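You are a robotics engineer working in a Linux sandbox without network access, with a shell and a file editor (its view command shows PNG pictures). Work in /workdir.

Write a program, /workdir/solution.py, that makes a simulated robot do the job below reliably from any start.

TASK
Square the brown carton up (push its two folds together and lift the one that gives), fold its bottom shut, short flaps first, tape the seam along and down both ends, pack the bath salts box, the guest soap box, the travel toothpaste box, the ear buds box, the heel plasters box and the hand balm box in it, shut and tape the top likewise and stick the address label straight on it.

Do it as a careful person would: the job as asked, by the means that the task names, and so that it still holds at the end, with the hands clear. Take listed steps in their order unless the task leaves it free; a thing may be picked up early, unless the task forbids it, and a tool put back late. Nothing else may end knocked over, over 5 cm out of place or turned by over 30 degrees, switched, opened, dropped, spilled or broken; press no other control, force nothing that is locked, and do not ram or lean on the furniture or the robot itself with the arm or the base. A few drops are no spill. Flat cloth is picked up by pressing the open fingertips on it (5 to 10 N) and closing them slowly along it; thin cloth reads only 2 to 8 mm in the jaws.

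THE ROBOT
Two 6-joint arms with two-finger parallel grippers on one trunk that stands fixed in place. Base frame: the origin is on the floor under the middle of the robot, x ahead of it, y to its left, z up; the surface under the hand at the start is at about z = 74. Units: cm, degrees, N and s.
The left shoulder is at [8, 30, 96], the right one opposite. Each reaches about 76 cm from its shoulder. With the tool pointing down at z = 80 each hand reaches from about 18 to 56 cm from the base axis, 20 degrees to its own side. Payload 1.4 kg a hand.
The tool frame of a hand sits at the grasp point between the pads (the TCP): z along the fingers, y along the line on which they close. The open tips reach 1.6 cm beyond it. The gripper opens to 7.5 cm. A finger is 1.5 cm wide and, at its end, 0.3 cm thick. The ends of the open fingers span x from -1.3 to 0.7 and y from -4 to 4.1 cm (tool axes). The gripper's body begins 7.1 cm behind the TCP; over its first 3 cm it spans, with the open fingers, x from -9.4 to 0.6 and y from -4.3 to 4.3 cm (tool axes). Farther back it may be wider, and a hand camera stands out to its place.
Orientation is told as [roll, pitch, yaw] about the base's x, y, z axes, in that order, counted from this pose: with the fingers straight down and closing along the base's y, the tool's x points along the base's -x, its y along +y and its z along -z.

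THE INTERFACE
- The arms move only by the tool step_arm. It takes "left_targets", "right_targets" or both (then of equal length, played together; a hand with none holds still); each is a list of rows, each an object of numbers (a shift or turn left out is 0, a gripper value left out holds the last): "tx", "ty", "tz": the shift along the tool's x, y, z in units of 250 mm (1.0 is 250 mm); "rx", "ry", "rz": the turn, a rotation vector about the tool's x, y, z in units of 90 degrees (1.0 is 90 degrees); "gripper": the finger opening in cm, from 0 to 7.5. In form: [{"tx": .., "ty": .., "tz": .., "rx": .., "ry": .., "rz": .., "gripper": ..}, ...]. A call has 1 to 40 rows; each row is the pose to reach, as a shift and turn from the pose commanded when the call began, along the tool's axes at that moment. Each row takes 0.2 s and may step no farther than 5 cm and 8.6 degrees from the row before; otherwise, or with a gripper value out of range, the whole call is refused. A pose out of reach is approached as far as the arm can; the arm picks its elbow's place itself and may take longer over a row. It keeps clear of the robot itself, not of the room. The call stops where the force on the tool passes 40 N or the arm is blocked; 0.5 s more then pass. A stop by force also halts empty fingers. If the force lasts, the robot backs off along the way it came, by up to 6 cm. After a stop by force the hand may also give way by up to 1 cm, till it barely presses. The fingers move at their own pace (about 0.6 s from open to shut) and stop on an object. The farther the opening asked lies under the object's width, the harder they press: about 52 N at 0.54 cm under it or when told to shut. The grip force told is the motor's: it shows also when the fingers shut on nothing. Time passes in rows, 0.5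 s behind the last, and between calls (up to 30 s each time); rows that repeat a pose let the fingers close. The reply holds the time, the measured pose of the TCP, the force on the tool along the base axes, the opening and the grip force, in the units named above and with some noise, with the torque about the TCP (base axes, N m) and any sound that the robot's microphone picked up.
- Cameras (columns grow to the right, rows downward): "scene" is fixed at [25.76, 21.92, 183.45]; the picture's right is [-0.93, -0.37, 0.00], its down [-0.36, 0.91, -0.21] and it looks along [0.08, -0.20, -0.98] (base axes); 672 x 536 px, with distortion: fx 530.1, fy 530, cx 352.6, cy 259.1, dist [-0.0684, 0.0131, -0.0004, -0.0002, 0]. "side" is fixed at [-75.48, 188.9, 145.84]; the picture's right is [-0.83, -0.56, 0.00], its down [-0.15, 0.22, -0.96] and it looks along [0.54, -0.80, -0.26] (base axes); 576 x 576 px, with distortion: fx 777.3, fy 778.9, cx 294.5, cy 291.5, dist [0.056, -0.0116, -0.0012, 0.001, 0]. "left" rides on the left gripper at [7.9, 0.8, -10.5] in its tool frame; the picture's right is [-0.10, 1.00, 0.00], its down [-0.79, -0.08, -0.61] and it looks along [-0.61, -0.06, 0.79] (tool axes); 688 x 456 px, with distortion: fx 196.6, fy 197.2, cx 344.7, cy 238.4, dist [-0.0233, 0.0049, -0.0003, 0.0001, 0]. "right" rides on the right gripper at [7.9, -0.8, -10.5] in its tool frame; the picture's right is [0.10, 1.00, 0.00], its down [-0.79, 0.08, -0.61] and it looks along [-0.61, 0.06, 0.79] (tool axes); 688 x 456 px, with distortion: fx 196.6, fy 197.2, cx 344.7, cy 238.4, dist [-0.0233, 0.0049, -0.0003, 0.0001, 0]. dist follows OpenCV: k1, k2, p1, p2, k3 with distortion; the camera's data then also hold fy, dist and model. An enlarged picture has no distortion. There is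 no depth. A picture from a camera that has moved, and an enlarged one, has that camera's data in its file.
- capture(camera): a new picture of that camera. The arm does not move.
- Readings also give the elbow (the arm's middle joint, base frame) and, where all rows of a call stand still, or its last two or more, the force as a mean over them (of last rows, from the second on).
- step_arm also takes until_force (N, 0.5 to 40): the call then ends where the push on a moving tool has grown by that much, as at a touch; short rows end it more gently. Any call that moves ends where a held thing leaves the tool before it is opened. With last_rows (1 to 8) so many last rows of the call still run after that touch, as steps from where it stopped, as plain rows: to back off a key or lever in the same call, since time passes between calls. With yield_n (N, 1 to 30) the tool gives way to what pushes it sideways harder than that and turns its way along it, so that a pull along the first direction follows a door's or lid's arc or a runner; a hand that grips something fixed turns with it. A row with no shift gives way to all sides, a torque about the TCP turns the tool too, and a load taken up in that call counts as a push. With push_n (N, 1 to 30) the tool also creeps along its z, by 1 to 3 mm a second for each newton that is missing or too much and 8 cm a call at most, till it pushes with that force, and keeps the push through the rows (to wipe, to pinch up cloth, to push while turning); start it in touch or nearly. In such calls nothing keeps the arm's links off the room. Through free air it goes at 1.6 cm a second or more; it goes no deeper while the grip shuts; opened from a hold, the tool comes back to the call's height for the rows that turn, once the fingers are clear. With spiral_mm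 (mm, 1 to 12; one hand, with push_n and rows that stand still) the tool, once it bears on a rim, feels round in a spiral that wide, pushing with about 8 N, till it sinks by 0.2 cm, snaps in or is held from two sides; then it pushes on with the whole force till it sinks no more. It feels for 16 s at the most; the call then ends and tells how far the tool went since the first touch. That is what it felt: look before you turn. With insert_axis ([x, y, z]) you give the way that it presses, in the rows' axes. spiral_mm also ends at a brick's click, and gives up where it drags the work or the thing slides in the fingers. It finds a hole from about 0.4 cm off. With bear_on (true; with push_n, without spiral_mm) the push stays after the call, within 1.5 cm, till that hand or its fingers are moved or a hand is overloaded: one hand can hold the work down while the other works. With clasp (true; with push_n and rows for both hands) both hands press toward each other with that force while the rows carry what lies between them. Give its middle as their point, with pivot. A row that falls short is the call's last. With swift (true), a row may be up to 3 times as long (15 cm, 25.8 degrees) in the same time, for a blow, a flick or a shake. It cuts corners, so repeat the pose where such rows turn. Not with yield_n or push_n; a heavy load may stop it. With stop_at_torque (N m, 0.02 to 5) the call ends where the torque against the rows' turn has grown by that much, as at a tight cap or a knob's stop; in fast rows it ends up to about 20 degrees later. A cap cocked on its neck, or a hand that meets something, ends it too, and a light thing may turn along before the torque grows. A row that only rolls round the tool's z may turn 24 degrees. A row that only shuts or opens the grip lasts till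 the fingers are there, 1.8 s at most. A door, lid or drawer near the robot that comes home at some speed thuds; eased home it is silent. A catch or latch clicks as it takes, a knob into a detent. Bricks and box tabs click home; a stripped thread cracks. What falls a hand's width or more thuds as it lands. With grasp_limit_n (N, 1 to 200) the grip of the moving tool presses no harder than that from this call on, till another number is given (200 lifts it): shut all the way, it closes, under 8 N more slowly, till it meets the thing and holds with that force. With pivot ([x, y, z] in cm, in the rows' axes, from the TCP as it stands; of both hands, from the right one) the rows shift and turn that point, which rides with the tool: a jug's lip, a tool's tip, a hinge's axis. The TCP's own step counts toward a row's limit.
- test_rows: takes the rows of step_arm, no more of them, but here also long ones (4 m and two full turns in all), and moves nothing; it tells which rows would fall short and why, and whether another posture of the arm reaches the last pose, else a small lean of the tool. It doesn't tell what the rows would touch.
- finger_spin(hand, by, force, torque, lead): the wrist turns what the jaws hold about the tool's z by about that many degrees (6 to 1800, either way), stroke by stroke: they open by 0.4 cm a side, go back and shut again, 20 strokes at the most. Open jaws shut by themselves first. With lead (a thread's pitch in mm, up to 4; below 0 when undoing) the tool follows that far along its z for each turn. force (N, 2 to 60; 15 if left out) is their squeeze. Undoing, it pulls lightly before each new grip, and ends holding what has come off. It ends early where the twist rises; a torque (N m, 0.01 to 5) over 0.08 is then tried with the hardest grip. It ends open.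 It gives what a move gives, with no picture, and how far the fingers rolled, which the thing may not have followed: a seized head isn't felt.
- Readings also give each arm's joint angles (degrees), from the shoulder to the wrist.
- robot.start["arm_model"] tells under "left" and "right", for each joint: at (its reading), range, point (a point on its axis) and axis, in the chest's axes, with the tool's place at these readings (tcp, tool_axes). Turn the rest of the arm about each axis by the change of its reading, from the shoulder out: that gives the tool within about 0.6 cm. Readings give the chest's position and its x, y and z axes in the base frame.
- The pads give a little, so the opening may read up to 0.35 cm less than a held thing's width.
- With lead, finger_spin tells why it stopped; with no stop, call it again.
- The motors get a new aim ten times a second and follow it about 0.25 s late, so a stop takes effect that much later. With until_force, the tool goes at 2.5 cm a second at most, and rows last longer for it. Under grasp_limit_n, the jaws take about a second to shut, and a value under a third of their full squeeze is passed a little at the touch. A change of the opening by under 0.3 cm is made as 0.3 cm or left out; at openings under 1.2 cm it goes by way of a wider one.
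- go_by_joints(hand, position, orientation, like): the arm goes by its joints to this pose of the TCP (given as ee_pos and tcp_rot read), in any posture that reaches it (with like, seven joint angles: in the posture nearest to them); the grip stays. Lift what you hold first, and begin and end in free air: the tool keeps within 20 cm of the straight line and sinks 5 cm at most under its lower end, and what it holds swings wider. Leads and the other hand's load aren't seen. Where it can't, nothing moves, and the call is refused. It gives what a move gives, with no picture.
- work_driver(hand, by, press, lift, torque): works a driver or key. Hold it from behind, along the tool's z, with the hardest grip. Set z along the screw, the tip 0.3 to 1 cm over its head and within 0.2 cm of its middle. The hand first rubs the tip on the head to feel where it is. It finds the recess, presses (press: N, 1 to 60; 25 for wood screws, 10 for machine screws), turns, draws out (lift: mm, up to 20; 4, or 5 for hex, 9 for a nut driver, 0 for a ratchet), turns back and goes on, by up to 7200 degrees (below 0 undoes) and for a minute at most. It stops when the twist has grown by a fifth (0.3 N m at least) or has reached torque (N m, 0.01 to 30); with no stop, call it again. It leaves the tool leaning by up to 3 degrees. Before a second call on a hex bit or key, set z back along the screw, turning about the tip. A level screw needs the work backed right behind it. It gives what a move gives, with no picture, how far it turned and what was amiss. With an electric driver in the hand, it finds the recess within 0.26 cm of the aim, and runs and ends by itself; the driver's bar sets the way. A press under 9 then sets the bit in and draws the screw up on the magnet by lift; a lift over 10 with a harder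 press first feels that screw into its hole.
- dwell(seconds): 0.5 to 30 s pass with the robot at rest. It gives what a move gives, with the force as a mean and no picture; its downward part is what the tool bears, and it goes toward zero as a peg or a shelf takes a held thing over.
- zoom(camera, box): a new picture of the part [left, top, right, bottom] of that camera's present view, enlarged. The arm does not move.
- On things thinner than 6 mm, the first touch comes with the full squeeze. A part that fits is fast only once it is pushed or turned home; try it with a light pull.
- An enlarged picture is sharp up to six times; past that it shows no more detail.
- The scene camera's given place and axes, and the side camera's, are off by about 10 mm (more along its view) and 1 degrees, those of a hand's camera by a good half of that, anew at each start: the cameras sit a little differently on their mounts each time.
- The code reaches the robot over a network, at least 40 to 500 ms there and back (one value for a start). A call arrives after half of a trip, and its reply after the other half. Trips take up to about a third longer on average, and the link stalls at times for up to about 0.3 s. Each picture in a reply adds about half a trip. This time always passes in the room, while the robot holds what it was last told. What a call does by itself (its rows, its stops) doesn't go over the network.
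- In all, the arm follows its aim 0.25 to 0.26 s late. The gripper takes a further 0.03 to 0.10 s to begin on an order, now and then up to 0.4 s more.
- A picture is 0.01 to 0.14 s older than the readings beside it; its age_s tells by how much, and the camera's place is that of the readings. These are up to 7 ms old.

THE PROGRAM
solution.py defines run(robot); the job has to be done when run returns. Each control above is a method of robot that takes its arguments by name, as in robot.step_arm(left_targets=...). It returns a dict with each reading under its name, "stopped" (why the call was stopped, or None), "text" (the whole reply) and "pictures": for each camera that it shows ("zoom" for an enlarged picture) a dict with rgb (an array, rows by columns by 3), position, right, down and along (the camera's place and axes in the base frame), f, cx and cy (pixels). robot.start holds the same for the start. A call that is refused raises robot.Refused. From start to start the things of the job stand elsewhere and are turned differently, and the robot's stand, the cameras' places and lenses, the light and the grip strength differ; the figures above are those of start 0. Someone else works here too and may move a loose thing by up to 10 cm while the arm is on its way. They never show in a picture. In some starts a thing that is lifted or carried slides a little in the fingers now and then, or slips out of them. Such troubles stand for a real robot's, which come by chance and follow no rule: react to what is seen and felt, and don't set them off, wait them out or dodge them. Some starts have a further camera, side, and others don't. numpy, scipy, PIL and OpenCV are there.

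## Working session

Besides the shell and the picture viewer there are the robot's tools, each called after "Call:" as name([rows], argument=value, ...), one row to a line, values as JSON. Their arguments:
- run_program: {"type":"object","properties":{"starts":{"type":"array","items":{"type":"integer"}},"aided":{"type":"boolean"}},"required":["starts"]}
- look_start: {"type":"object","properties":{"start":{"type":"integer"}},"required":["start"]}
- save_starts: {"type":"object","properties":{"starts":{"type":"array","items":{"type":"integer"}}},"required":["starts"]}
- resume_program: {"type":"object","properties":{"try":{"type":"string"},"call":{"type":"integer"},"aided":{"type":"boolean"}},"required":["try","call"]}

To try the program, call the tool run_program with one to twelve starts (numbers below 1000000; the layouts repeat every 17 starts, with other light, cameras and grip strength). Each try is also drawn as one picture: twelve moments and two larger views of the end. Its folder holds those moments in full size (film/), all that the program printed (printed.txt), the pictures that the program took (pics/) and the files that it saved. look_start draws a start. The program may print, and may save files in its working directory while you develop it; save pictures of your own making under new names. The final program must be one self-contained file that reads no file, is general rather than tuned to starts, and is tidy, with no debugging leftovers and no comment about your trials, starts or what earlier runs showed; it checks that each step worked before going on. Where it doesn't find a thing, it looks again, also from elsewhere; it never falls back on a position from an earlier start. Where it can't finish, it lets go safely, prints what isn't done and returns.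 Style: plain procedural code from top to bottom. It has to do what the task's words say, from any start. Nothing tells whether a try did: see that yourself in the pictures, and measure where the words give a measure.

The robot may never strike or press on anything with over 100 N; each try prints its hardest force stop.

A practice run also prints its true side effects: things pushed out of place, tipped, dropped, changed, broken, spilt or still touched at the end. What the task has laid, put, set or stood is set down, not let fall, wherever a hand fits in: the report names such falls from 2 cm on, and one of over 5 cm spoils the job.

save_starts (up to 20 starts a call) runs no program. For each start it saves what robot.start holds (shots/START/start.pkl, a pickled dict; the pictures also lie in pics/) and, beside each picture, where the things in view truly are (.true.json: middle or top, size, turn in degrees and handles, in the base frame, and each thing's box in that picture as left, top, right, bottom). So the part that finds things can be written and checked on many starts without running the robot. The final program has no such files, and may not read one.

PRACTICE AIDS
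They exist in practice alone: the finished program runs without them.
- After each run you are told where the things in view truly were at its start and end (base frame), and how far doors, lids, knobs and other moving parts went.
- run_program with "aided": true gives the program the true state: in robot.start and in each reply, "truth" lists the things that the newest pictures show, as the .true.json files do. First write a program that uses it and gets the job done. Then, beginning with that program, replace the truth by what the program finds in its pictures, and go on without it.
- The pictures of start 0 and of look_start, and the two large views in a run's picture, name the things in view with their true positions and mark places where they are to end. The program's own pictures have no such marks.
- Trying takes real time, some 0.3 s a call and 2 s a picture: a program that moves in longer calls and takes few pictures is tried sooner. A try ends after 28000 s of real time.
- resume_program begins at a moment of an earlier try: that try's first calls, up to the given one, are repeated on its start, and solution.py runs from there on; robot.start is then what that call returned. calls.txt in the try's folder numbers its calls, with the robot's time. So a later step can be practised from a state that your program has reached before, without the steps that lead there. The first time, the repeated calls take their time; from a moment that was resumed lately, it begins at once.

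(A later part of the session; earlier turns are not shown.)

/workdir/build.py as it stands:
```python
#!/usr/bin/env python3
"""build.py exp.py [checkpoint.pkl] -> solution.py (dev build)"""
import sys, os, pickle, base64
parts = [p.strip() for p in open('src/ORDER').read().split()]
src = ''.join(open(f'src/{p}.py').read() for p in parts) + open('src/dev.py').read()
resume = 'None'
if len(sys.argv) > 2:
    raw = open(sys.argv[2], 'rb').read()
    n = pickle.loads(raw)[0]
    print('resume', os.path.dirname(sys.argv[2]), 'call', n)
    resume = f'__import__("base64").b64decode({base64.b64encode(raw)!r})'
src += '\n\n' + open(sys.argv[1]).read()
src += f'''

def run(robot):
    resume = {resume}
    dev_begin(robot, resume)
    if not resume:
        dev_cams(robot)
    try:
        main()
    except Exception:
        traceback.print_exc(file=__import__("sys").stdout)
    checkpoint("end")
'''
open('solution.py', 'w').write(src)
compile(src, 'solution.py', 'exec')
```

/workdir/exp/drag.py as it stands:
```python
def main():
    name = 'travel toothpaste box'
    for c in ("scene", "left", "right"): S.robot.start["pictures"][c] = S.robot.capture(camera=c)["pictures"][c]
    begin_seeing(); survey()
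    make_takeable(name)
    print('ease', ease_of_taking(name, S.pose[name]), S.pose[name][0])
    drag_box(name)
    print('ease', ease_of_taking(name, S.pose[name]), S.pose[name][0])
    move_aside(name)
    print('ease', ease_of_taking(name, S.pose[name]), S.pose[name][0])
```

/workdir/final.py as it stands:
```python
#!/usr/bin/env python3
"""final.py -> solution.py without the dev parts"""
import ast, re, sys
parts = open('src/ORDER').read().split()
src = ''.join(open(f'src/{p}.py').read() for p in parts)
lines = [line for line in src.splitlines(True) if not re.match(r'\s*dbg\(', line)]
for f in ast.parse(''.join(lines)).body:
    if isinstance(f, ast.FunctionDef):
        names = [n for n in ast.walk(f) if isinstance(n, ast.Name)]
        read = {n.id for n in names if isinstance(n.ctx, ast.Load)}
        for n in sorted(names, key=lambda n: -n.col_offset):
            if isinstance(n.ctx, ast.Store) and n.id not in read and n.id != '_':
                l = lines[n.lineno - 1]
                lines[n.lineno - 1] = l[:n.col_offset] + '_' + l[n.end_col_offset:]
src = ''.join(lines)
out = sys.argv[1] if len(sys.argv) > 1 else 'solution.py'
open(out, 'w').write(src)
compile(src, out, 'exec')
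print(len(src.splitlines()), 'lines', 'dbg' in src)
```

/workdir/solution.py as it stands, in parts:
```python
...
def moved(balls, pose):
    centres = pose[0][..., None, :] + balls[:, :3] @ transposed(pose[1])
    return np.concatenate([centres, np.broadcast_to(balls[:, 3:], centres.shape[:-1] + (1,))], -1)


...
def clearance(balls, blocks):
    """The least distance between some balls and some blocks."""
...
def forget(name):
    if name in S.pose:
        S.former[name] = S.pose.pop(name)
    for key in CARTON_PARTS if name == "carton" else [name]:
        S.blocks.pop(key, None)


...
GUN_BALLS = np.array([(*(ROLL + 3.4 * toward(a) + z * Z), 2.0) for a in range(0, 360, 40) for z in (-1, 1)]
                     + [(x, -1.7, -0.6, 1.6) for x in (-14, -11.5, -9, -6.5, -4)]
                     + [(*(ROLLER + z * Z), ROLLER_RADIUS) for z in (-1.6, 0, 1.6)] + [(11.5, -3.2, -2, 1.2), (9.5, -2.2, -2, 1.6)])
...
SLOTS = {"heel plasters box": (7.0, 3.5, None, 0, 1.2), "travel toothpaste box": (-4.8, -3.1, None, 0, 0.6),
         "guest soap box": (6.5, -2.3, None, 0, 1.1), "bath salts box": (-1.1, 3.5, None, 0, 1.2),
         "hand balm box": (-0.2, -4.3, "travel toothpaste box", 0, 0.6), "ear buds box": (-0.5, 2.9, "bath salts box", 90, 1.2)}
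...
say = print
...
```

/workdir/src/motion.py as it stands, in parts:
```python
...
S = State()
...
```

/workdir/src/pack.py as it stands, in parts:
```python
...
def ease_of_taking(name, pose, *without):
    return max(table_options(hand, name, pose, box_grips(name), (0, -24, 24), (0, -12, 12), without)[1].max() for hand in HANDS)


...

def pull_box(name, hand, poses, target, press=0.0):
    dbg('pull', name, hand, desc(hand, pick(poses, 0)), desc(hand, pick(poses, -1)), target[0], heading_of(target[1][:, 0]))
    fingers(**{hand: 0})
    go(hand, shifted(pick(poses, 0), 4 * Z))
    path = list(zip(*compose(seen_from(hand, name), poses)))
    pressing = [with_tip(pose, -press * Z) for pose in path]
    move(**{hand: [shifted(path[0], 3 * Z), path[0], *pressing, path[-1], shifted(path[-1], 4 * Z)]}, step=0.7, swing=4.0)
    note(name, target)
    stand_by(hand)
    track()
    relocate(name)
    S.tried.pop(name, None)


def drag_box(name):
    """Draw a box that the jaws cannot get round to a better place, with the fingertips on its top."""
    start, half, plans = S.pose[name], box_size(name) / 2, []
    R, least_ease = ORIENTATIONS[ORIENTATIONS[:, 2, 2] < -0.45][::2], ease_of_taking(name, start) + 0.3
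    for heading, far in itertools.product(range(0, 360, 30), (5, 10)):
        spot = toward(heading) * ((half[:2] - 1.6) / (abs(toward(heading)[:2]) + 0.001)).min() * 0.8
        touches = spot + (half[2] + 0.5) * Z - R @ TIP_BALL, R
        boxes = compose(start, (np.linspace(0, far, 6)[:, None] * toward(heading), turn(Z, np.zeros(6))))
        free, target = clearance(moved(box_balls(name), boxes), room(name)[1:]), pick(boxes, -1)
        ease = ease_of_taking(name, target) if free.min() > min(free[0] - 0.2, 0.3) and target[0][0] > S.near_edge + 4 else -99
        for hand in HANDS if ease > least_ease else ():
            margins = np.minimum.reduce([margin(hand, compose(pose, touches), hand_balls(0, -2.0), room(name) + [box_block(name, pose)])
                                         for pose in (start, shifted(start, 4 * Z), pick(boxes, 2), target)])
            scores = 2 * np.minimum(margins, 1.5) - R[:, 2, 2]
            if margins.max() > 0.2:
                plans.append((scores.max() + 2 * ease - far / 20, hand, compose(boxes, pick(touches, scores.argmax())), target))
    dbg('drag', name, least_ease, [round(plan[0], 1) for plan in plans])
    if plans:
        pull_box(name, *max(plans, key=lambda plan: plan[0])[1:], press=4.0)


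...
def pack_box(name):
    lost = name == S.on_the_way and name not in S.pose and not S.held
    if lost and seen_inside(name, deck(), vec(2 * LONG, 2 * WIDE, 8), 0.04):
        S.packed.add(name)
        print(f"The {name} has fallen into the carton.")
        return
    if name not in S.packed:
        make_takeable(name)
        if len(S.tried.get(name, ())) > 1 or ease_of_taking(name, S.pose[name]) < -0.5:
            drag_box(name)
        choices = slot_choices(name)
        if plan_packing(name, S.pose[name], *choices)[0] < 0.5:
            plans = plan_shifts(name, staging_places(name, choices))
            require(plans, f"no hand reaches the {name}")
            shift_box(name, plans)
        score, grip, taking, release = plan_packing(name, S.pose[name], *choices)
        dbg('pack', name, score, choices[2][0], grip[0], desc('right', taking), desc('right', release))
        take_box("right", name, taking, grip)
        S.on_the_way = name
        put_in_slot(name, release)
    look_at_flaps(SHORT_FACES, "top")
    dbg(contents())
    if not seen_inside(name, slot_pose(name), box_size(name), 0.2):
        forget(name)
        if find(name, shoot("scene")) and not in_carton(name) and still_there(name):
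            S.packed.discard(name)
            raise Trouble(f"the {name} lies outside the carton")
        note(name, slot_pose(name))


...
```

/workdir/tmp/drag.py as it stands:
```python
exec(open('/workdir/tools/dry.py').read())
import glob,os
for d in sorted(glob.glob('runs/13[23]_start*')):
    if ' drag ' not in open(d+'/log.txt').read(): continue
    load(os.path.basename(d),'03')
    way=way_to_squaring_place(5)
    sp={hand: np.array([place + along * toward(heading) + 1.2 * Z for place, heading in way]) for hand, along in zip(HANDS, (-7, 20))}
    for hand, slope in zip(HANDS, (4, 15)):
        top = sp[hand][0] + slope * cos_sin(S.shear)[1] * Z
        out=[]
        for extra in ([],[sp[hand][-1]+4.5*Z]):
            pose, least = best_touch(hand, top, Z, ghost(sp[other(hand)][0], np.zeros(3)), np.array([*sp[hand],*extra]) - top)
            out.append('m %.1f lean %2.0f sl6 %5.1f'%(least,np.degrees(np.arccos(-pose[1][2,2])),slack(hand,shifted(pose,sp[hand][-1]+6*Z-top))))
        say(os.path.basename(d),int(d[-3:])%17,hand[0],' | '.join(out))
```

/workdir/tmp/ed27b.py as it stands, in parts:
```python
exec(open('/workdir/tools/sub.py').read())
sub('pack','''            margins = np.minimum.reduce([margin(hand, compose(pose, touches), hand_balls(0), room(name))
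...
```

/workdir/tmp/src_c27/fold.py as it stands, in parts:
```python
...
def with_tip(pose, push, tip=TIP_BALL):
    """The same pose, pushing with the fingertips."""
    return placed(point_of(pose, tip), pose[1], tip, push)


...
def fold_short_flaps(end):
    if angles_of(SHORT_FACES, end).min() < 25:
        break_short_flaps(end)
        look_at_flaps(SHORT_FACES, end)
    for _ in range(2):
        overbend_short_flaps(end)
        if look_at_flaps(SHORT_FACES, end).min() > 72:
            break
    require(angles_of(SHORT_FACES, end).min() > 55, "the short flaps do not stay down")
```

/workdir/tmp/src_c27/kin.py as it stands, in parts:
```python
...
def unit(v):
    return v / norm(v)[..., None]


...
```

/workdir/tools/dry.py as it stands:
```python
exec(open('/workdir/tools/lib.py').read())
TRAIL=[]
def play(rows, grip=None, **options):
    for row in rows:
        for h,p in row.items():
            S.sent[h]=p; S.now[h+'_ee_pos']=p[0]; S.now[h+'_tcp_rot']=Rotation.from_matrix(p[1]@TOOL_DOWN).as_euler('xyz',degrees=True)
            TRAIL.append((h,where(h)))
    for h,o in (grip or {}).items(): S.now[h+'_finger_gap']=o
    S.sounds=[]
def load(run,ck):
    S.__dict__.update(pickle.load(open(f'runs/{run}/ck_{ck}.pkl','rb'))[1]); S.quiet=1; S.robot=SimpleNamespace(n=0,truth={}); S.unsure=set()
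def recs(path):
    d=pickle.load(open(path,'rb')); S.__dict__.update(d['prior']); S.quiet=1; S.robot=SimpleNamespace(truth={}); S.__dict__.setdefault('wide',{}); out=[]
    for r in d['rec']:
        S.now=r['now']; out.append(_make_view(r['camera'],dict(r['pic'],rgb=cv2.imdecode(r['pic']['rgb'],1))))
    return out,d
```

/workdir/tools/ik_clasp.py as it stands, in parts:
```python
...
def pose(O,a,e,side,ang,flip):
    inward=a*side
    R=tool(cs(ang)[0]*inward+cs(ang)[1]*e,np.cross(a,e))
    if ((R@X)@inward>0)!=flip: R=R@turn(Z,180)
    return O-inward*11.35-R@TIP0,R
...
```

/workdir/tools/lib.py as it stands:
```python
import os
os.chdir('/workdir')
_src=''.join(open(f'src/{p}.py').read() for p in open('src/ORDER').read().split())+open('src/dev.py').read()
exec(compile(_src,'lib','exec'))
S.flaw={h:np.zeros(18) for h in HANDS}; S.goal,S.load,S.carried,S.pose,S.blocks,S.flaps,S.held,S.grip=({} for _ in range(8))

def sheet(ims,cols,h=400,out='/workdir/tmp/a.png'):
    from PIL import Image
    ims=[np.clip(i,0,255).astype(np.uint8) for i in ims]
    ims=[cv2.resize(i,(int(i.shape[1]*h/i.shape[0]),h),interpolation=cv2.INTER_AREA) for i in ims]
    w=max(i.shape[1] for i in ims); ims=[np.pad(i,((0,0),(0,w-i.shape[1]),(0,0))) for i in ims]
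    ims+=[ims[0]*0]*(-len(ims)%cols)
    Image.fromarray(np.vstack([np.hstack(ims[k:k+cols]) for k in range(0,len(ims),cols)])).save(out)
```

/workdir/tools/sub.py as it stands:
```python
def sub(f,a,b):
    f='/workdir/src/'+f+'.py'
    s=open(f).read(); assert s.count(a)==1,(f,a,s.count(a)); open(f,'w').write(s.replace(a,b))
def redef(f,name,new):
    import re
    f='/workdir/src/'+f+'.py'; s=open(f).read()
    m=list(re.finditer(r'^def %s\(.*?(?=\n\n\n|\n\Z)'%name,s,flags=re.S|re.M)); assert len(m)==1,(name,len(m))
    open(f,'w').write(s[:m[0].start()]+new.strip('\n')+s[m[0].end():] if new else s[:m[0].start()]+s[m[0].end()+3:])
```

View /workdir/runs/152_start243/film.png

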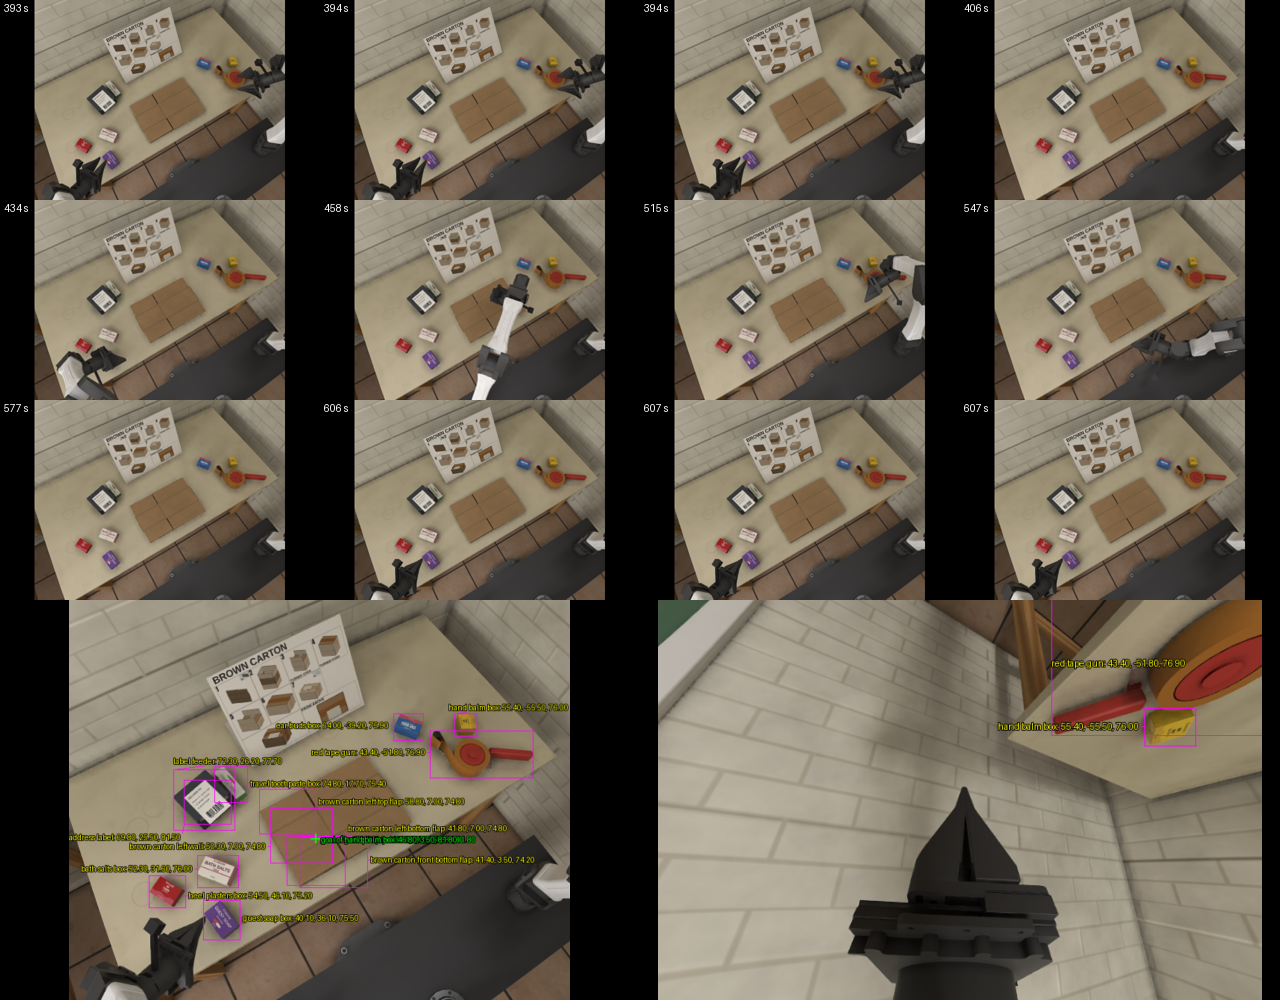

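```bash
cd /workdir && cat > tmp/ed27c.py <<'E'
exec(open('/workdir/tools/sub.py').read())
sub('pack','target, press=0.0):','target, push=np.zeros(3)):')
sub('pack','with_tip(pose, -press * Z) for pose in path]','with_tip(pose, push) for pose in path]')
sub('pack','''        pull_box(name, *max(plans, key=lambda plan: plan[0])[1:], press=4.0)
''','''        hand, poses, target = max(plans, key=lambda plan: plan[0])[1:]
        pull_box(name, hand, poses, target, 2.2 * unit(target[0] - start[0]) - 4 * Z)
''')
sub('pack','''        if len(S.tried.get(name, ())) > 1 or ease_of_taking(name, S.pose[name]) < -0.5:
            drag_box(name)
''','''        for _ in range(2):
            if len(S.tried.get(name, ())) > 1 or ease_of_taking(name, S.pose[name]) < -0.5:
                drag_box(name)
''')
E
python3 tmp/ed27c.py; sed -i 's/^    drag_box(name)/    for part in CARTON_PARTS: S.blocks.pop(part, None)\n    drag_box(name)/' exp/drag.py; python3 build.py exp/drag.py
```

```text
(no output)
```

Call:
resume_program(try="149_start243", call=218)

```text
start 243: the program ran to its end; ended at 645 s after 102 calls; force stops 0; side effects: none; picture: runs/153_start243/film.png
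truly, at the start (base frame, cm): brown carton middle [50.3, 3.5, 74.2], turned -90.0 degrees; bath salts box middle [52.3, 31.6, 76.0], turned -140.0 degrees; brown carton inside top [45.8, 3.5, 81.8], turned -90.0 degrees; guest soap box middle [43.6, 20.6, 75.5], turned 149.0 degrees; travel toothpaste box middle [70.2, 3.2, 75.4], turned -93.0 degrees; ear buds box middle [60.4, -30.4, 75.9], turned 28.0 degrees; heel plasters box middle [54.5, 46.1, 75.2], turned -149.0 degrees; hand balm box middle [46.7, -31.2, 76.0], turned -75.0 degrees; address label middle [69.8, 25.5, 81.5], turned -74.0 degrees; brown carton left bottom flap middle [41.8, 7.0, 74.8], turned to 0.0 degrees (shut 90.0, open 0.0); brown carton left wall middle [50.3, 7.0, 74.8], turned to 2.0 degrees (shut 90.0, open 0.0); brown carton front bottom flap middle [41.4, 3.5, 74.2], turned to 0.0 degrees (shut 90.0, open 0.0); red tape gun middle [50.9, -45.2, 76.9], turned 5.0 degrees; brown carton left top flap middle [58.8, 7.0, 74.8], turned to 0.0 degrees (shut 90.0, open 0.0); brown carton front top flap middle [59.1, 3.5, 74.2], turned to 0.0 degrees (shut 90.0, open 0.0); label feeder middle [72.3, 26.2, 77.7], turned -74.0 degrees
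truly, at the end (base frame, cm): brown carton middle [50.2, 3.5, 74.2], turned -90.0 degrees; bath salts box middle [52.3, 31.6, 76.0], turned -140.0 degrees; brown carton inside top [45.8, 3.5, 81.9], turned -90.0 degrees; guest soap box middle [40.1, 36.1, 75.5], turned -170.0 degrees; travel toothpaste box middle [67.7, 39.6, 75.4], turned 10.0 degrees; ear buds box middle [64.0, -39.2, 75.9], turned 34.0 degrees; heel plasters box middle [54.5, 46.1, 75.2], turned -149.0 degrees; hand balm box middle [55.4, -55.5, 76.0], turned -27.0 degrees; address label middle [69.8, 25.5, 81.5], turned -74.0 degrees; brown carton left bottom flap middle [41.7, 7.0, 74.8], turned to 0.0 degrees (shut 90.0, open 0.0); red tape gun middle [43.4, -51.8, 76.9], turned 54.0 degrees; brown carton left wall middle [50.2, 7.0, 74.8], turned to 2.0 degrees (shut 90.0, open 0.0); brown carton front bottom flap middle [41.3, 3.5, 74.2], turned to 0.0 degrees (shut 90.0, open 0.0); label feeder middle [72.3, 26.2, 77.7], turned -74.0 degrees; brown carton left top flap middle [58.7, 7.0, 74.8], turned to 0.4 degrees (shut 90.0, open 0.0)
truly, parts that move: brown carton left bottom flap turns from 90 (shut) to 0 (open) degrees: 0 at the start, 0 to 0 on the way, 0 at the end; brown carton left wall turns from 90 (shut) to 0 (open) degrees: 2 at the start, 2 to 2 on the way, 2 at the end; brown carton front bottom flap turns from 90 (shut) to 0 (open) degrees: 0 at the start, 0 to 0 on the way, 0 at the end; brown carton left top flap turns from 90 (shut) to 0 (open) degrees: 0 at the start, 0 to 0.4 on the way, 0.4 at the end; brown carton front top flap turns from 90 (shut) to 0 (open) degrees: 0 at the start, 0 to 0 on the way, -0 at the end; brown carton right bottom flap turns from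 90 (shut) to 0 (open) degrees: -0 at the start, -0 to -0 on the way, -0 at the end; brown carton back bottom flap turns from 90 (shut) to 0 (open) degrees: 0 at the start, 0 to 0 on the way, 0 at the end; brown carton right wall turns from 90 (shut) to 0 (open) degrees: 2 at the start, 2 to 2 on the way, 2 at the end
```

```bash
cd /workdir && cat runs/153_start243/printed.txt runs/153_start243/log.txt 2>/dev/null | cut -c1-220 | tail -22; python3 final.py; python3 tools/unused.py solution.py; wc -l solution.py; grep -n "dbg\|awkward\|pull_round" solution.py; awk 'length>140' solution.py | wc -l; diff tmp/final_149.py solution.py | grep -c '^[<>]'
```

```text
68 edges 34.4 64.0
69 SEEN  moved 0.2
ease -1.7265344297867884 [77.15 18.1  75.4 ]
69 drag travel toothpaste box -1.4 [2.9, 5.7, 2.1, 3.5, 3.2]
69 pull travel toothpaste box left (hd 11 lean 60 q [ -4. -25.  72.]) (hd 11 lean 60 q [-23. -29.  68.]) [67.3 16.2 75.4] 10.7
72 seen from left 30.0 [-4.1  2.3  0.3] 6.0
74 SEEN  moved 0.1
80 TRACK no truth 0.9690140845070423  th=None  None None None
82 faces travel toothpaste box [4.7 5.1 4.2 1.9 6.2 3.8] [11.5  3.4  2.8]
85 SEEN  moved 4.0
ease -0.2161068597313235 [71.22 17.19 75.4 ]
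87 SEEN  moved 0.1
88 aside travel toothpaste box 7 6
88 shift travel toothpaste box left [ 0.7 -0.2] (hd 11 lean 48 q [  4. -18. -20.]) (hd 9 lean 48 q [-11.   2.  -1.]) [68.  40.  75.4]
91 seen from left 79.6 [ 0.3  0.  -0.1] 0.6
92 at box [-0.5  0.6 -1.2] (hd 11 lean 48 q [  5. -19. -21.]) 45.5 [-1.4 -0.8  2.4] 
93 gap 3.3 3.4 [-0.2  0.4 -0.5]
95 reaim left False travel toothpaste box [62.3 39.2 78.6] [0.5 0.2 0.3]
96 reaimed [0.5 0.1 0.5] None
102 SEEN  moved 0.4
ease 1.5 [67.67 39.84 75.4 ]
== checkpoint end at call 102 t=644.5
3045 lines False
unused []
twice []
imports unused []
long lines 0 140
3045 solution.py
0
55
```

```bash
cd /workdir && diff tmp/final_149.py solution.py | grep '^>' ; cp solution.py tmp/final_154.py; export OMP_NUM_THREADS=1; cat > tmp/dchk.py <<'E'
exec(open('/workdir/tools/dry.py').read())
load('148_start172','09'); S.tried={}
for n in SLOTS: say(n, round(ease_of_taking(n,S.pose[n]),2))
for n in SLOTS: forget(n)
say(clearance(moved(GUN_BALLS, S.home), [one for name in SLOTS for one in S.blocks.get(name, ())]))
E
python3 tmp/dchk.py; python3 -c "import solution"
```

```text
>     S.unsure, S.packed = set(), set()
>     S.goal, S.load, S.held, S.grip, S.carried, S.pose, S.blocks, S.flaps, S.tried = ({} for _ in range(9))
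> GUN_PARTS = [block((-9, -1.7, -0.4), (6.35, 1.1, 2.1)), block((3.6, 0.9, 0.1), (5.3, 5.3, 2.4)),
>              block((3.6, 0.9, 2.55), (3.65, 3.65, 0.05)), block((14.17, -5.05, 0.1), (1.2, 1.2, 2.6))]
> GUN_NECK = block((11.4, -2.0, 0.1), (4.2, 2.0, 2.5), turn(Z, -29))
>     "gun": thing("red tape", GUN_PARTS, 76.9, 10, round=(1, 2, 3), solid=GUN_PARTS + [GUN_NECK], anchor=vec(3.6, 0.9, 0)),
>     boxes = [one for name in SLOTS for one in S.blocks.get(name, ())]
>     require(clearance(moved(GUN_BALLS, S.home), boxes) > 0, "a box lies in the gun's place")
>     failures = sum((poses[1] * axes).sum((-1, -2)) > 2.75 for axes in S.tried.get(name, ()))
>     return best_of_each(poses, np.minimum(margins, 1.5) - cost - 4 * np.maximum(short, 0) - 0.6 * failures)
>     S.tried.setdefault(name, []).append(pose[1])
>     del S.tried[name]
> def pull_box(name, hand, poses, target, push=np.zeros(3)):
>     pressing = [with_tip(pose, push) for pose in path]
>     move(**{hand: [shifted(path[0], 3 * Z), path[0], *pressing, path[-1], shifted(path[-1], 4 * Z)]}, step=0.7, swing=4.0)
>     S.tried.pop(name, None)
> 
> 
> def drag_box(name):
>     """Draw a box that the jaws cannot get round to a better place, with the fingertips on its top."""
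>     start, half, plans = S.pose[name], box_size(name) / 2, []
>     R, least_ease = ORIENTATIONS[ORIENTATIONS[:, 2, 2] < -0.45][::2], ease_of_taking(name, start) + 0.3
>     for heading, far in itertools.product(range(0, 360, 30), (5, 10)):
>         spot = toward(heading) * ((half[:2] - 1.6) / (abs(toward(heading)[:2]) + 0.001)).min() * 0.8
>         touches = spot + (half[2] + 0.5) * Z - R @ TIP_BALL, R
>         boxes = compose(start, (np.linspace(0, far, 6)[:, None] * toward(heading), turn(Z, np.zeros(6))))
>         free, target = clearance(moved(box_balls(name), boxes), room(name)[1:]), pick(boxes, -1)
>         ease = ease_of_taking(name, target) if free.min() > min(free[0] - 0.2, 0.3) and target[0][0] > S.near_edge + 4 else -99
>         for hand in HANDS if ease > least_ease else ():
>             margins = np.minimum.reduce([margin(hand, compose(pose, touches), hand_balls(0, -2.0), room(name) + [box_block(name, pose)])
>                                          for pose in (start, shifted(start, 4 * Z), pick(boxes, 2), target)])
>             scores = 2 * np.minimum(margins, 1.5) - R[:, 2, 2]
>             if margins.max() > 0.2:
>                 plans.append((scores.max() + 2 * ease - far / 20, hand, compose(boxes, pick(touches, scores.argmax())), target))
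>     if plans:
>         hand, poses, target = max(plans, key=lambda plan: plan[0])[1:]
>         pull_box(name, hand, poses, target, 2.2 * unit(target[0] - start[0]) - 4 * Z)
>         ease = -9.0 if name in S.tried else ease_of_taking(name, S.pose[name])
>         pull_box(name, *max(plans, key=lambda plan: plan[0])[2:])
>         for _ in range(2):
>             if len(S.tried.get(name, ())) > 1 or ease_of_taking(name, S.pose[name]) < -0.5:
>                 drag_box(name)
heel plasters box 1.5
travel toothpaste box 0.97
guest soap box 1.5
bath salts box 1.5
hand balm box 1.5
ear buds box 0.49
99.0
```

```bash
cd /workdir && sed -i 's/"""Draw a box that the jaws cannot get round to a better place, with the fingertips on its top."""/"""Where the jaws cannot get round a box, draw it to a better place with the fingertips on its top."""/' src/pack.py && python3 final.py && python3 tools/unused.py solution.py && cp solution.py tmp/final_154.py && python3 -c "import solution"
```

```text
3045 lines False
unused []
twice []
imports unused []
long lines 0 140
```

Call:
run_program(starts=[248,249,250,251,254,255,256,257,258,259,260,261])

```text
start 248: the program ran to its end; ended at 2396 s after 1016 calls; force stops 0; side effects: none; picture: runs/154_start248/film.png
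truly, at the start (base frame, cm): brown carton middle [30.2, -1.0, 74.2], turned -58.0 degrees; bath salts box middle [20.2, 40.5, 76.0], turned -99.0 degrees; brown carton inside top [26.4, -3.4, 81.8], turned -58.0 degrees; guest soap box middle [32.1, 34.9, 75.5], turned 103.0 degrees; travel toothpaste box middle [48.5, 16.3, 75.4], turned -30.0 degrees; ear buds box middle [52.0, 3.3, 75.9], turned 9.0 degrees; heel plasters box middle [22.9, 21.3, 75.2], turned -113.0 degrees; hand balm box middle [52.2, -30.2, 76.0], turned -179.0 degrees; address label middle [45.9, 34.7, 81.5], turned -82.0 degrees; brown carton left bottom flap middle [21.1, -2.6, 74.8], turned to 0.0 degrees (shut 90.0, open 0.0); brown carton front bottom flap middle [22.7, -5.7, 74.2], turned to 0.0 degrees (shut 90.0, open 0.0); brown carton left wall middle [28.3, 2.0, 74.8], turned to 2.0 degrees (shut 90.0, open 0.0); brown carton back bottom flap middle [30.7, -18.4, 75.1], turned to 0.0 degrees (shut 90.0, open 0.0); brown carton back wall middle [38.2, -13.6, 75.1], turned to 178.0 degrees (shut 90.0, open 0.0); brown carton left top flap middle [35.5, 6.5, 74.8], turned to 0.0 degrees (shut 90.0, open 0.0); brown carton front top flap middle [37.7, 3.8, 74.2], turned to 0.0 degrees (shut 90.0, open 0.0)
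truly, at the end (base frame, cm): brown carton middle [50.5, 0.3, 79.2], turned -21.0 degrees; bath salts box middle [48.1, -3.8, 76.6], turned -20.0 degrees; brown carton inside top [47.7, -6.9, 74.8], turned -21.0 degrees; guest soap box middle [52.8, -11.6, 76.2], turned -21.0 degrees; travel toothpaste box middle [42.5, -8.6, 76.1], turned 159.0 degrees; ear buds box middle [48.3, -5.0, 80.4], turned 66.0 degrees; heel plasters box middle [56.0, -6.1, 75.9], turned 160.0 degrees; hand balm box middle [45.7, -11.1, 79.6], turned 159.0 degrees; address label middle [48.0, -3.7, 84.5], turned -112.0 degrees; red tape gun middle [38.8, -45.3, 76.9], turned 12.0 degrees
truly, parts that move: brown carton left bottom flap turns from 90 (shut) to 0 (open) degrees: 0 at the start, 0 to 144.1 on the way, 89.7 at the end; brown carton front bottom flap turns from 90 (shut) to 0 (open) degrees: 0 at the start, -1.5 to 90.4 on the way, 90 at the end; brown carton left wall turns from 90 (shut) to 0 (open) degrees: 2 at the start, 2 to 135 on the way, 87.6 at the end; brown carton back bottom flap turns from 90 (shut) to 0 (open) degrees: 0 at the start, -13 to 90.4 on the way, 90 at the end; brown carton back wall turns from 90 (shut) to 0 (open) degrees: 178 at the start, 45 to 178 on the way, 92.4 at the end; brown carton left top flap turns from 90 (shut) to 0 (open) degrees: 0 at the start, 0 to 146.3 on the way, 90 at the end; brown carton front top flap turns from 90 (shut) to 0 (open) degrees: 0 at the start, -1.5 to 90.3 on the way, 90.3 at the end; brown carton back top flap turns from 90 (shut) to 0 (open) degrees: 0 at the start, -2.6 to 90.4 on the way, 90.3 at the end
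Trouble: the gun has slid in the fingers
The parcel is packed, taped and labelled.

start 249: the program ran to its end; ended at 2458 s after 972 calls; force stops 0; side effects: none; picture: runs/154_start249/film.png
truly, at the start (base frame, cm): brown carton middle [35.5, 11.6, 74.2], turned -84.0 degrees; bath salts box middle [33.5, 51.9, 76.0], turned 146.0 degrees; brown carton inside top [31.0, 11.1, 81.8], turned -84.0 degrees; guest soap box middle [32.4, 29.2, 75.5], turned 80.0 degrees; travel toothpaste box middle [34.2, 39.9, 75.4], turned 15.0 degrees; ear buds box middle [57.7, 4.2, 75.9], turned -167.0 degrees; heel plasters box middle [56.2, 21.4, 75.2], turned 22.0 degrees; hand balm box middle [26.8, -19.7, 76.0], turned 92.0 degrees; address label middle [50.1, 34.9, 81.5], turned -89.0 degrees; brown carton back bottom flap middle [28.3, -4.3, 75.1], turned to 0.0 degrees (shut 90.0, open 0.0); brown carton back wall middle [37.2, -3.3, 75.1], turned to 178.0 degrees (shut 90.0, open 0.0); brown carton front bottom flap middle [26.6, 10.6, 74.2], turned to 0.0 degrees (shut 90.0, open 0.0); brown carton left bottom flap middle [26.6, 14.1, 74.8], turned to 0.0 degrees (shut 90.0, open 0.0); brown carton back top flap middle [46.0, -2.3, 75.1], turned to 0.0 degrees (shut 90.0, open 0.0); brown carton left wall middle [35.1, 15.1, 74.8], turned to 2.0 degrees (shut 90.0, open 0.0); brown carton front top flap middle [44.3, 12.6, 74.2], turned to 0.0 degrees (shut 90.0, open 0.0)
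truly, at the end (base frame, cm): brown carton middle [52.4, -1.3, 79.2], turned -27.0 degrees; bath salts box middle [49.3, -4.8, 76.6], turned -26.0 degrees; brown carton inside top [48.9, -8.1, 74.8], turned -27.0 degrees; guest soap box middle [53.9, -13.5, 76.2], turned -33.0 degrees; travel toothpaste box middle [43.3, -9.4, 76.1], turned 153.0 degrees; ear buds box middle [49.7, -6.6, 80.4], turned -119.0 degrees; heel plasters box middle [57.0, -8.3, 75.9], turned -29.0 degrees; hand balm box middle [46.6, -12.2, 79.6], turned 154.0 degrees; address label middle [50.7, -4.9, 84.5], turned -117.0 degrees; red tape gun middle [44.9, -36.2, 76.9], turned 20.0 degrees; label feeder middle [52.7, 34.9, 77.7], turned -89.0 degrees; brown carton back wall middle [45.9, -15.2, 79.2], turned to 91.9 degrees (shut 90.0, open 0.0); brown carton back top flap middle [47.6, -11.8, 84.3], turned to 90.2 degrees (shut 90.0, open 0.0); brown carton right top flap middle [55.7, -11.7, 83.9], turned to 90.0 degrees (shut 90.0, open 0.0); brown carton left top flap middle [42.6, -4.8, 83.9], turned to 90.0 degrees (shut 90.0, open 0.0); brown carton back bottom flap middle [47.6, -11.8, 74.2], turned to 90.0 degrees (shut 90.0, open 0.0)
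truly, parts that move: brown carton back bottom flap turns from 90 (shut) to 0 (open) degrees: 0 at the start, -11.1 to 90.4 on the way, 90 at the end; brown carton back wall turns from 90 (shut) to 0 (open) degrees: 178 at the start, 46.3 to 178 on the way, 91.9 at the end; brown carton front bottom flap turns from 90 (shut) to 0 (open) degrees: 0 at the start, -0.7 to 90.4 on the way, 90 at the end; brown carton left bottom flap turns from 90 (shut) to 0 (open) degrees: 0 at the start, -0.2 to 152.1 on the way, 89.7 at the end; brown carton back top flap turns from 90 (shut) to 0 (open) degrees: 0 at the start, -4 to 90.3 on the way, 90.2 at the end; brown carton left wall turns from 90 (shut) to 0 (open) degrees: 2 at the start, 2 to 133.7 on the way, 88.1 at the end; brown carton front top flap turns from 90 (shut) to 0 (open) degrees: 0 at the start, -1.4 to 90.3 on the way, 90.3 at the end; brown carton left top flap turns from 90 (shut) to 0 (open) degrees: 0 at the start, 0 to 131.1 on the way, 90 at the end
The parcel is packed, taped and labelled.

start 250: the program ran to its end; ended at 2266 s after 980 calls; force stops 0; side effects: none; picture: runs/154_start250/film.png
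truly, at the start (base frame, cm): brown carton middle [49.0, 7.5, 74.2], turned -90.0 degrees; bath salts box middle [36.9, 27.2, 76.0], turned 73.0 degrees; brown carton inside top [44.5, 7.5, 81.8], turned -90.0 degrees; guest soap box middle [41.4, 49.0, 75.5], turned 18.0 degrees; travel toothpaste box middle [69.6, 23.5, 75.4], turned -2.0 degrees; ear buds box middle [66.8, -0.1, 75.9], turned -74.0 degrees; heel plasters box middle [47.0, 23.4, 75.2], turned -113.0 degrees; hand balm box middle [69.6, -22.5, 76.0], turned 86.0 degrees; address label middle [61.5, 37.5, 81.5], turned -90.0 degrees; brown carton back bottom flap middle [40.1, -7.5, 75.1], turned to 0.0 degrees (shut 90.0, open 0.0); brown carton left bottom flap middle [40.5, 11.0, 74.8], turned to 0.0 degrees (shut 90.0, open 0.0); brown carton right bottom flap middle [40.5, -11.0, 74.4], turned to -0.0 degrees (shut 90.0, open 0.0); brown carton front bottom flap middle [40.1, 7.5, 74.2], turned to 0.0 degrees (shut 90.0, open 0.0); brown carton left wall middle [49.0, 11.0, 74.8], turned to 2.0 degrees (shut 90.0, open 0.0); brown carton back wall middle [49.0, -7.5, 75.1], turned to 178.0 degrees (shut 90.0, open 0.0); brown carton left top flap middle [57.5, 11.0, 74.8], turned to 0.0 degrees (shut 90.0, open 0.0)
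truly, at the end (base frame, cm): brown carton middle [52.6, -0.9, 79.2], turned -27.0 degrees; bath salts box middle [49.5, -4.5, 76.6], turned 148.0 degrees; brown carton inside top [49.1, -7.7, 74.8], turned -27.0 degrees; guest soap box middle [54.2, -13.1, 76.2], turned -31.0 degrees; travel toothpaste box middle [43.7, -8.4, 76.2], turned 152.0 degrees; ear buds box middle [50.0, -5.5, 80.4], turned 58.0 degrees; heel plasters box middle [57.2, -7.8, 75.9], turned 152.0 degrees; hand balm box middle [46.8, -12.2, 79.2], turned 153.0 degrees; address label middle [50.6, -4.3, 84.5], turned -118.0 degrees; red tape gun middle [52.4, -37.3, 76.9], turned 4.0 degrees; brown carton back wall middle [46.1, -14.8, 79.2], turned to 92.5 degrees (shut 90.0, open 0.0); brown carton back top flap middle [47.9, -11.5, 84.3], turned to 90.3 degrees (shut 90.0, open 0.0); brown carton right top flap middle [55.8, -11.4, 83.9], turned to 90.0 degrees (shut 90.0, open 0.0); label feeder middle [64.1, 37.5, 77.7], turned -90.0 degrees; brown carton left top flap middle [42.9, -4.4, 83.9], turned to 90.0 degrees (shut 90.0, open 0.0); brown carton back bottom flap middle [47.9, -11.5, 74.2], turned to 90.0 degrees (shut 90.0, open 0.0)
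truly, parts that move: brown carton back bottom flap turns from 90 (shut) to 0 (open) degrees: 0 at the start, -11.1 to 90.3 on the way, 90 at the end; brown carton left bottom flap turns from 90 (shut) to 0 (open) degrees: 0 at the start, 0 to 145.2 on the way, 89.7 at the end; brown carton right bottom flap turns from 90 (shut) to 0 (open) degrees: -0 at the start, -0.1 to 146.3 on the way, 89.7 at the end; brown carton front bottom flap turns from 90 (shut) to 0 (open) degrees: 0 at the start, -0.7 to 90.3 on the way, 90 at the end; brown carton left wall turns from 90 (shut) to 0 (open) degrees: 2 at the start, 2 to 134.9 on the way, 87.5 at the end; brown carton back wall turns from 90 (shut) to 0 (open) degrees: 178 at the start, 45.1 to 178 on the way, 92.5 at the end; brown carton left top flap turns from 90 (shut) to 0 (open) degrees: 0 at the start, 0 to 131.2 on the way, 90 at the end; brown carton back top flap turns from 90 (shut) to 0 (open) degrees: 0 at the start, -4.3 to 90.3 on the way, 90.3 at the end
The parcel is packed, taped and labelled.

start 251: the program ran to its end; ended at 2307 s after 1003 calls; force stops 0; side effects: none; picture: runs/154_start251/film.png
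truly, at the start (base frame, cm): brown carton middle [39.3, -1.3, 74.2], turned -77.0 degrees; bath salts box middle [36.5, 36.9, 76.0], turned -139.0 degrees; brown carton inside top [34.9, -2.3, 81.8], turned -77.0 degrees; guest soap box middle [45.5, 24.9, 75.5], turned 130.0 degrees; travel toothpaste box middle [65.3, 3.5, 75.4], turned -91.0 degrees; ear buds box middle [66.1, -13.7, 75.9], turned -32.0 degrees; heel plasters box middle [52.5, 38.8, 75.2], turned 90.0 degrees; hand balm box middle [47.6, -33.8, 76.0], turned -98.0 degrees; address label middle [66.6, 25.9, 81.5], turned -119.0 degrees; brown carton front bottom flap middle [30.6, -3.4, 74.2], turned to 0.0 degrees (shut 90.0, open 0.0); brown carton left bottom flap middle [30.2, 0.2, 74.8], turned to 0.0 degrees (shut 90.0, open 0.0); brown carton back bottom flap middle [34.1, -17.9, 75.1], turned to 0.0 degrees (shut 90.0, open 0.0); brown carton left wall middle [38.5, 2.1, 74.8], turned to 2.0 degrees (shut 90.0, open 0.0); brown carton back wall middle [42.7, -15.9, 75.1], turned to 178.0 degrees (shut 90.0, open 0.0); brown carton left top flap middle [46.7, 4.1, 74.8], turned to 0.0 degrees (shut 90.0, open 0.0); brown carton front top flap middle [47.9, 0.7, 74.2], turned to 0.0 degrees (shut 90.0, open 0.0)
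truly, at the end (base frame, cm): brown carton middle [52.5, -1.1, 79.2], turned -28.0 degrees; bath salts box middle [48.8, -4.3, 76.6], turned -26.0 degrees; brown carton inside top [48.8, -7.8, 74.8], turned -28.0 degrees; guest soap box middle [53.3, -13.0, 76.2], turned 150.0 degrees; travel toothpaste box middle [43.3, -8.6, 76.1], turned 151.0 degrees; ear buds box middle [49.8, -5.9, 80.4], turned -120.0 degrees; heel plasters box middle [57.1, -7.6, 75.9], turned -30.0 degrees; hand balm box middle [46.3, -11.6, 79.6], turned 154.0 degrees; address label middle [50.4, -4.5, 84.5], turned -119.0 degrees; brown carton back wall middle [45.5, -14.8, 79.2], turned to 91.9 degrees (shut 90.0, open 0.0); brown carton back top flap middle [47.4, -11.4, 84.3], turned to 90.2 degrees (shut 90.0, open 0.0); red tape gun middle [52.9, -50.6, 76.9], turned 15.0 degrees; brown carton right top flap middle [55.4, -11.5, 83.9], turned to 90.0 degrees (shut 90.0, open 0.0); brown carton left top flap middle [42.6, -4.3, 83.9], turned to 90.0 degrees (shut 90.0, open 0.0); brown carton back bottom flap middle [47.4, -11.4, 74.2], turned to 90.0 degrees (shut 90.0, open 0.0); brown carton right wall middle [58.8, -13.3, 79.2], turned to 88.1 degrees (shut 90.0, open 0.0)
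truly, parts that move: brown carton front bottom flap turns from 90 (shut) to 0 (open) degrees: 0 at the start, -1 to 90.4 on the way, 90 at the end; brown carton left bottom flap turns from 90 (shut) to 0 (open) degrees: 0 at the start, -0.4 to 152 on the way, 89.7 at the end; brown carton back bottom flap turns from 90 (shut) to 0 (open) degrees: 0 at the start, -11.2 to 90.4 on the way, 90 at the end; brown carton left wall turns from 90 (shut) to 0 (open) degrees: 2 at the start, 2 to 135 on the way, 88.1 at the end; brown carton back wall turns from 90 (shut) to 0 (open) degrees: 178 at the start, 45 to 178 on the way, 91.9 at the end; brown carton left top flap turns from 90 (shut) to 0 (open) degrees: 0 at the start, 0 to 131 on the way, 90 at the end; brown carton front top flap turns from 90 (shut) to 0 (open) degrees: 0 at the start, -1.1 to 90.3 on the way, 90.3 at the end; brown carton back top flap turns from 90 (shut) to 0 (open) degrees: 0 at the start, -4.1 to 90.3 on the way, 90.2 at the end
Trouble: a move was stopped
The parcel is packed, taped and labelled.

start 254: the program ran to its end; ended at 2162 s after 937 calls; force stops 0; side effects: none; picture: runs/154_start254/film.png
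truly, at the start (base frame, cm): brown carton middle [36.6, 10.4, 74.2], turned -105.0 degrees; bath salts box middle [34.6, 58.5, 76.0], turned 52.0 degrees; brown carton inside top [32.3, 11.6, 81.8], turned -105.0 degrees; guest soap box middle [25.4, 31.3, 75.5], turned -176.0 degrees; travel toothpaste box middle [51.7, 30.1, 75.4], turned -143.0 degrees; ear buds box middle [52.4, -9.7, 75.9], turned -122.0 degrees; heel plasters box middle [28.2, 44.5, 75.2], turned -124.0 degrees; hand balm box middle [24.6, -22.5, 76.0], turned 33.0 degrees; address label middle [44.9, 44.3, 81.5], turned -85.0 degrees; brown carton back bottom flap middle [24.1, -1.7, 75.1], turned to 0.0 degrees (shut 90.0, open 0.0); brown carton back wall middle [32.7, -4.0, 75.1], turned to 178.0 degrees (shut 90.0, open 0.0); brown carton front bottom flap middle [28.0, 12.8, 74.2], turned to 0.0 degrees (shut 90.0, open 0.0); brown carton back top flap middle [41.2, -6.3, 75.1], turned to 0.0 degrees (shut 90.0, open 0.0); brown carton left bottom flap middle [29.3, 16.0, 74.8], turned to 0.0 degrees (shut 90.0, open 0.0); brown carton left wall middle [37.5, 13.8, 74.8], turned to 2.0 degrees (shut 90.0, open 0.0); brown carton front top flap middle [45.1, 8.1, 74.2], turned to 0.0 degrees (shut 90.0, open 0.0)
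truly, at the end (base frame, cm): brown carton middle [50.9, -6.4, 79.2], turned -33.0 degrees; bath salts box middle [47.8, -9.7, 76.6], turned 149.0 degrees; brown carton inside top [46.8, -12.8, 74.8], turned -33.0 degrees; guest soap box middle [50.9, -18.2, 76.2], turned 151.0 degrees; travel toothpaste box middle [41.4, -13.2, 76.1], turned -32.0 degrees; ear buds box middle [47.7, -11.0, 80.4], turned -125.0 degrees; heel plasters box middle [55.0, -13.7, 75.9], turned 149.0 degrees; hand balm box middle [44.1, -16.7, 79.6], turned -33.0 degrees; address label middle [48.7, -10.5, 84.6], turned -125.0 degrees; red tape gun middle [42.9, -36.1, 76.9], turned 7.0 degrees; brown carton back top flap middle [45.3, -16.4, 84.3], turned to 90.2 degrees (shut 90.0, open 0.0); label feeder middle [47.5, 44.5, 77.7], turned -85.0 degrees; brown carton back wall middle [43.2, -19.7, 79.2], turned to 92.5 degrees (shut 90.0, open 0.0); brown carton right top flap middle [53.2, -17.1, 83.9], turned to 90.0 degrees (shut 90.0, open 0.0); brown carton left top flap middle [40.9, -8.9, 83.9], turned to 90.0 degrees (shut 90.0, open 0.0); brown carton front top flap middle [48.9, -9.6, 84.3], turned to 90.3 degrees (shut 90.0, open 0.0)
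truly, parts that move: brown carton back bottom flap turns from 90 (shut) to 0 (open) degrees: 0 at the start, -11.7 to 90.4 on the way, 90 at the end; brown carton back wall turns from 90 (shut) to 0 (open) degrees: 178 at the start, 45 to 178 on the way, 92.5 at the end; brown carton front bottom flap turns from 90 (shut) to 0 (open) degrees: 0 at the start, -1.5 to 90.4 on the way, 90 at the end; brown carton back top flap turns from 90 (shut) to 0 (open) degrees: 0 at the start, -3.7 to 90.3 on the way, 90.2 at the end; brown carton left bottom flap turns from 90 (shut) to 0 (open) degrees: 0 at the start, 0 to 150.3 on the way, 89.7 at the end; brown carton left wall turns from 90 (shut) to 0 (open) degrees: 2 at the start, 2 to 135 on the way, 87.5 at the end; brown carton front top flap turns from 90 (shut) to 0 (open) degrees: 0 at the start, 0 to 90.3 on the way, 90.3 at the end; brown carton left top flap turns from 90 (shut) to 0 (open) degrees: 0 at the start, 0 to 146.3 on the way, 90 at the end
Trouble: the travel toothpaste box has moved
The parcel is packed, taped and labelled.

start 255: the program ran to its end; ended at 2370 s after 1009 calls; force stops 0; side effects: none; picture: runs/154_start255/film.png
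truly, at the start (base frame, cm): brown carton middle [39.8, 4.5, 74.2], turned -59.0 degrees; bath salts box middle [43.3, 26.3, 76.0], turned -60.0 degrees; brown carton inside top [36.0, 2.2, 81.8], turned -59.0 degrees; guest soap box middle [31.6, 27.5, 75.5], turned -6.0 degrees; travel toothpaste box middle [60.0, 16.1, 75.4], turned -26.0 degrees; ear buds box middle [63.2, 4.4, 75.9], turned 141.0 degrees; heel plasters box middle [38.9, 44.4, 75.2], turned 6.0 degrees; hand balm box middle [27.3, -25.2, 76.0], turned 65.0 degrees; address label middle [63.1, 33.4, 81.5], turned -91.0 degrees; brown carton left bottom flap middle [30.7, 3.1, 74.8], turned to 0.0 degrees (shut 90.0, open 0.0); brown carton front bottom flap middle [32.2, -0.1, 74.2], turned to 0.0 degrees (shut 90.0, open 0.0); brown carton left wall middle [38.0, 7.5, 74.8], turned to 2.0 degrees (shut 90.0, open 0.0); brown carton back bottom flap middle [40.0, -12.9, 75.1], turned to 0.0 degrees (shut 90.0, open 0.0); brown carton left top flap middle [45.3, 11.9, 74.8], turned to 0.0 degrees (shut 90.0, open 0.0); brown carton right bottom flap middle [42.2, -15.7, 74.4], turned to -0.0 degrees (shut 90.0, open 0.0); brown carton back wall middle [47.6, -8.3, 75.1], turned to 178.0 degrees (shut 90.0, open 0.0)
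truly, at the end (base frame, cm): brown carton middle [52.2, -1.6, 79.2], turned -28.0 degrees; bath salts box middle [48.8, -5.2, 76.6], turned 146.0 degrees; brown carton inside top [48.5, -8.3, 74.8], turned -28.0 degrees; guest soap box middle [53.7, -13.6, 76.2], turned -30.0 degrees; travel toothpaste box middle [42.9, -9.1, 76.2], turned 152.0 degrees; ear buds box middle [49.4, -6.2, 80.4], turned -120.0 degrees; heel plasters box middle [56.7, -8.5, 75.9], turned -28.0 degrees; hand balm box middle [46.5, -12.6, 79.2], turned -27.0 degrees; address label middle [50.1, -5.0, 84.5], turned -118.0 degrees; red tape gun middle [48.7, -29.0, 76.9], turned -11.0 degrees; brown carton back wall middle [45.3, -15.3, 79.2], turned to 91.9 degrees (shut 90.0, open 0.0); brown carton back top flap middle [47.1, -11.9, 84.3], turned to 90.2 degrees (shut 90.0, open 0.0); brown carton right top flap middle [55.1, -12.0, 83.9], turned to 90.0 degrees (shut 90.0, open 0.0); brown carton left top flap middle [42.3, -4.8, 83.9], turned to 90.0 degrees (shut 90.0, open 0.0); brown carton back bottom flap middle [47.1, -11.9, 74.2], turned to 90.0 degrees (shut 90.0, open 0.0); label feeder middle [65.7, 33.4, 77.7], turned -91.0 degrees
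truly, parts that move: brown carton left bottom flap turns from 90 (shut) to 0 (open) degrees: 0 at the start, 0 to 151.3 on the way, 89.7 at the end; brown carton front bottom flap turns from 90 (shut) to 0 (open) degrees: 0 at the start, -1.3 to 90.4 on the way, 90 at the end; brown carton left wall turns from 90 (shut) to 0 (open) degrees: 2 at the start, 2 to 135 on the way, 88.1 at the end; brown carton back bottom flap turns from 90 (shut) to 0 (open) degrees: 0 at the start, -11.7 to 90.4 on the way, 90 at the end; brown carton left top flap turns from 90 (shut) to 0 (open) degrees: 0 at the start, 0 to 131.1 on the way, 90 at the end; brown carton right bottom flap turns from 90 (shut) to 0 (open) degrees: -0 at the start, -0 to 151 on the way, 89.7 at the end; brown carton back wall turns from 90 (shut) to 0 (open) degrees: 178 at the start, 45 to 178 on the way, 91.9 at the end; brown carton front top flap turns from 90 (shut) to 0 (open) degrees: 0 at the start, -1.7 to 90.3 on the way, 90.3 at the end
Trouble: the travel toothpaste box has moved
Trouble: the fingers missed the hand balm box
The parcel is packed, taped and labelled.

start 256: the program ran to its end; ended at 2377 s after 993 calls; force stops 0; side effects: none; picture: runs/154_start256/film.png
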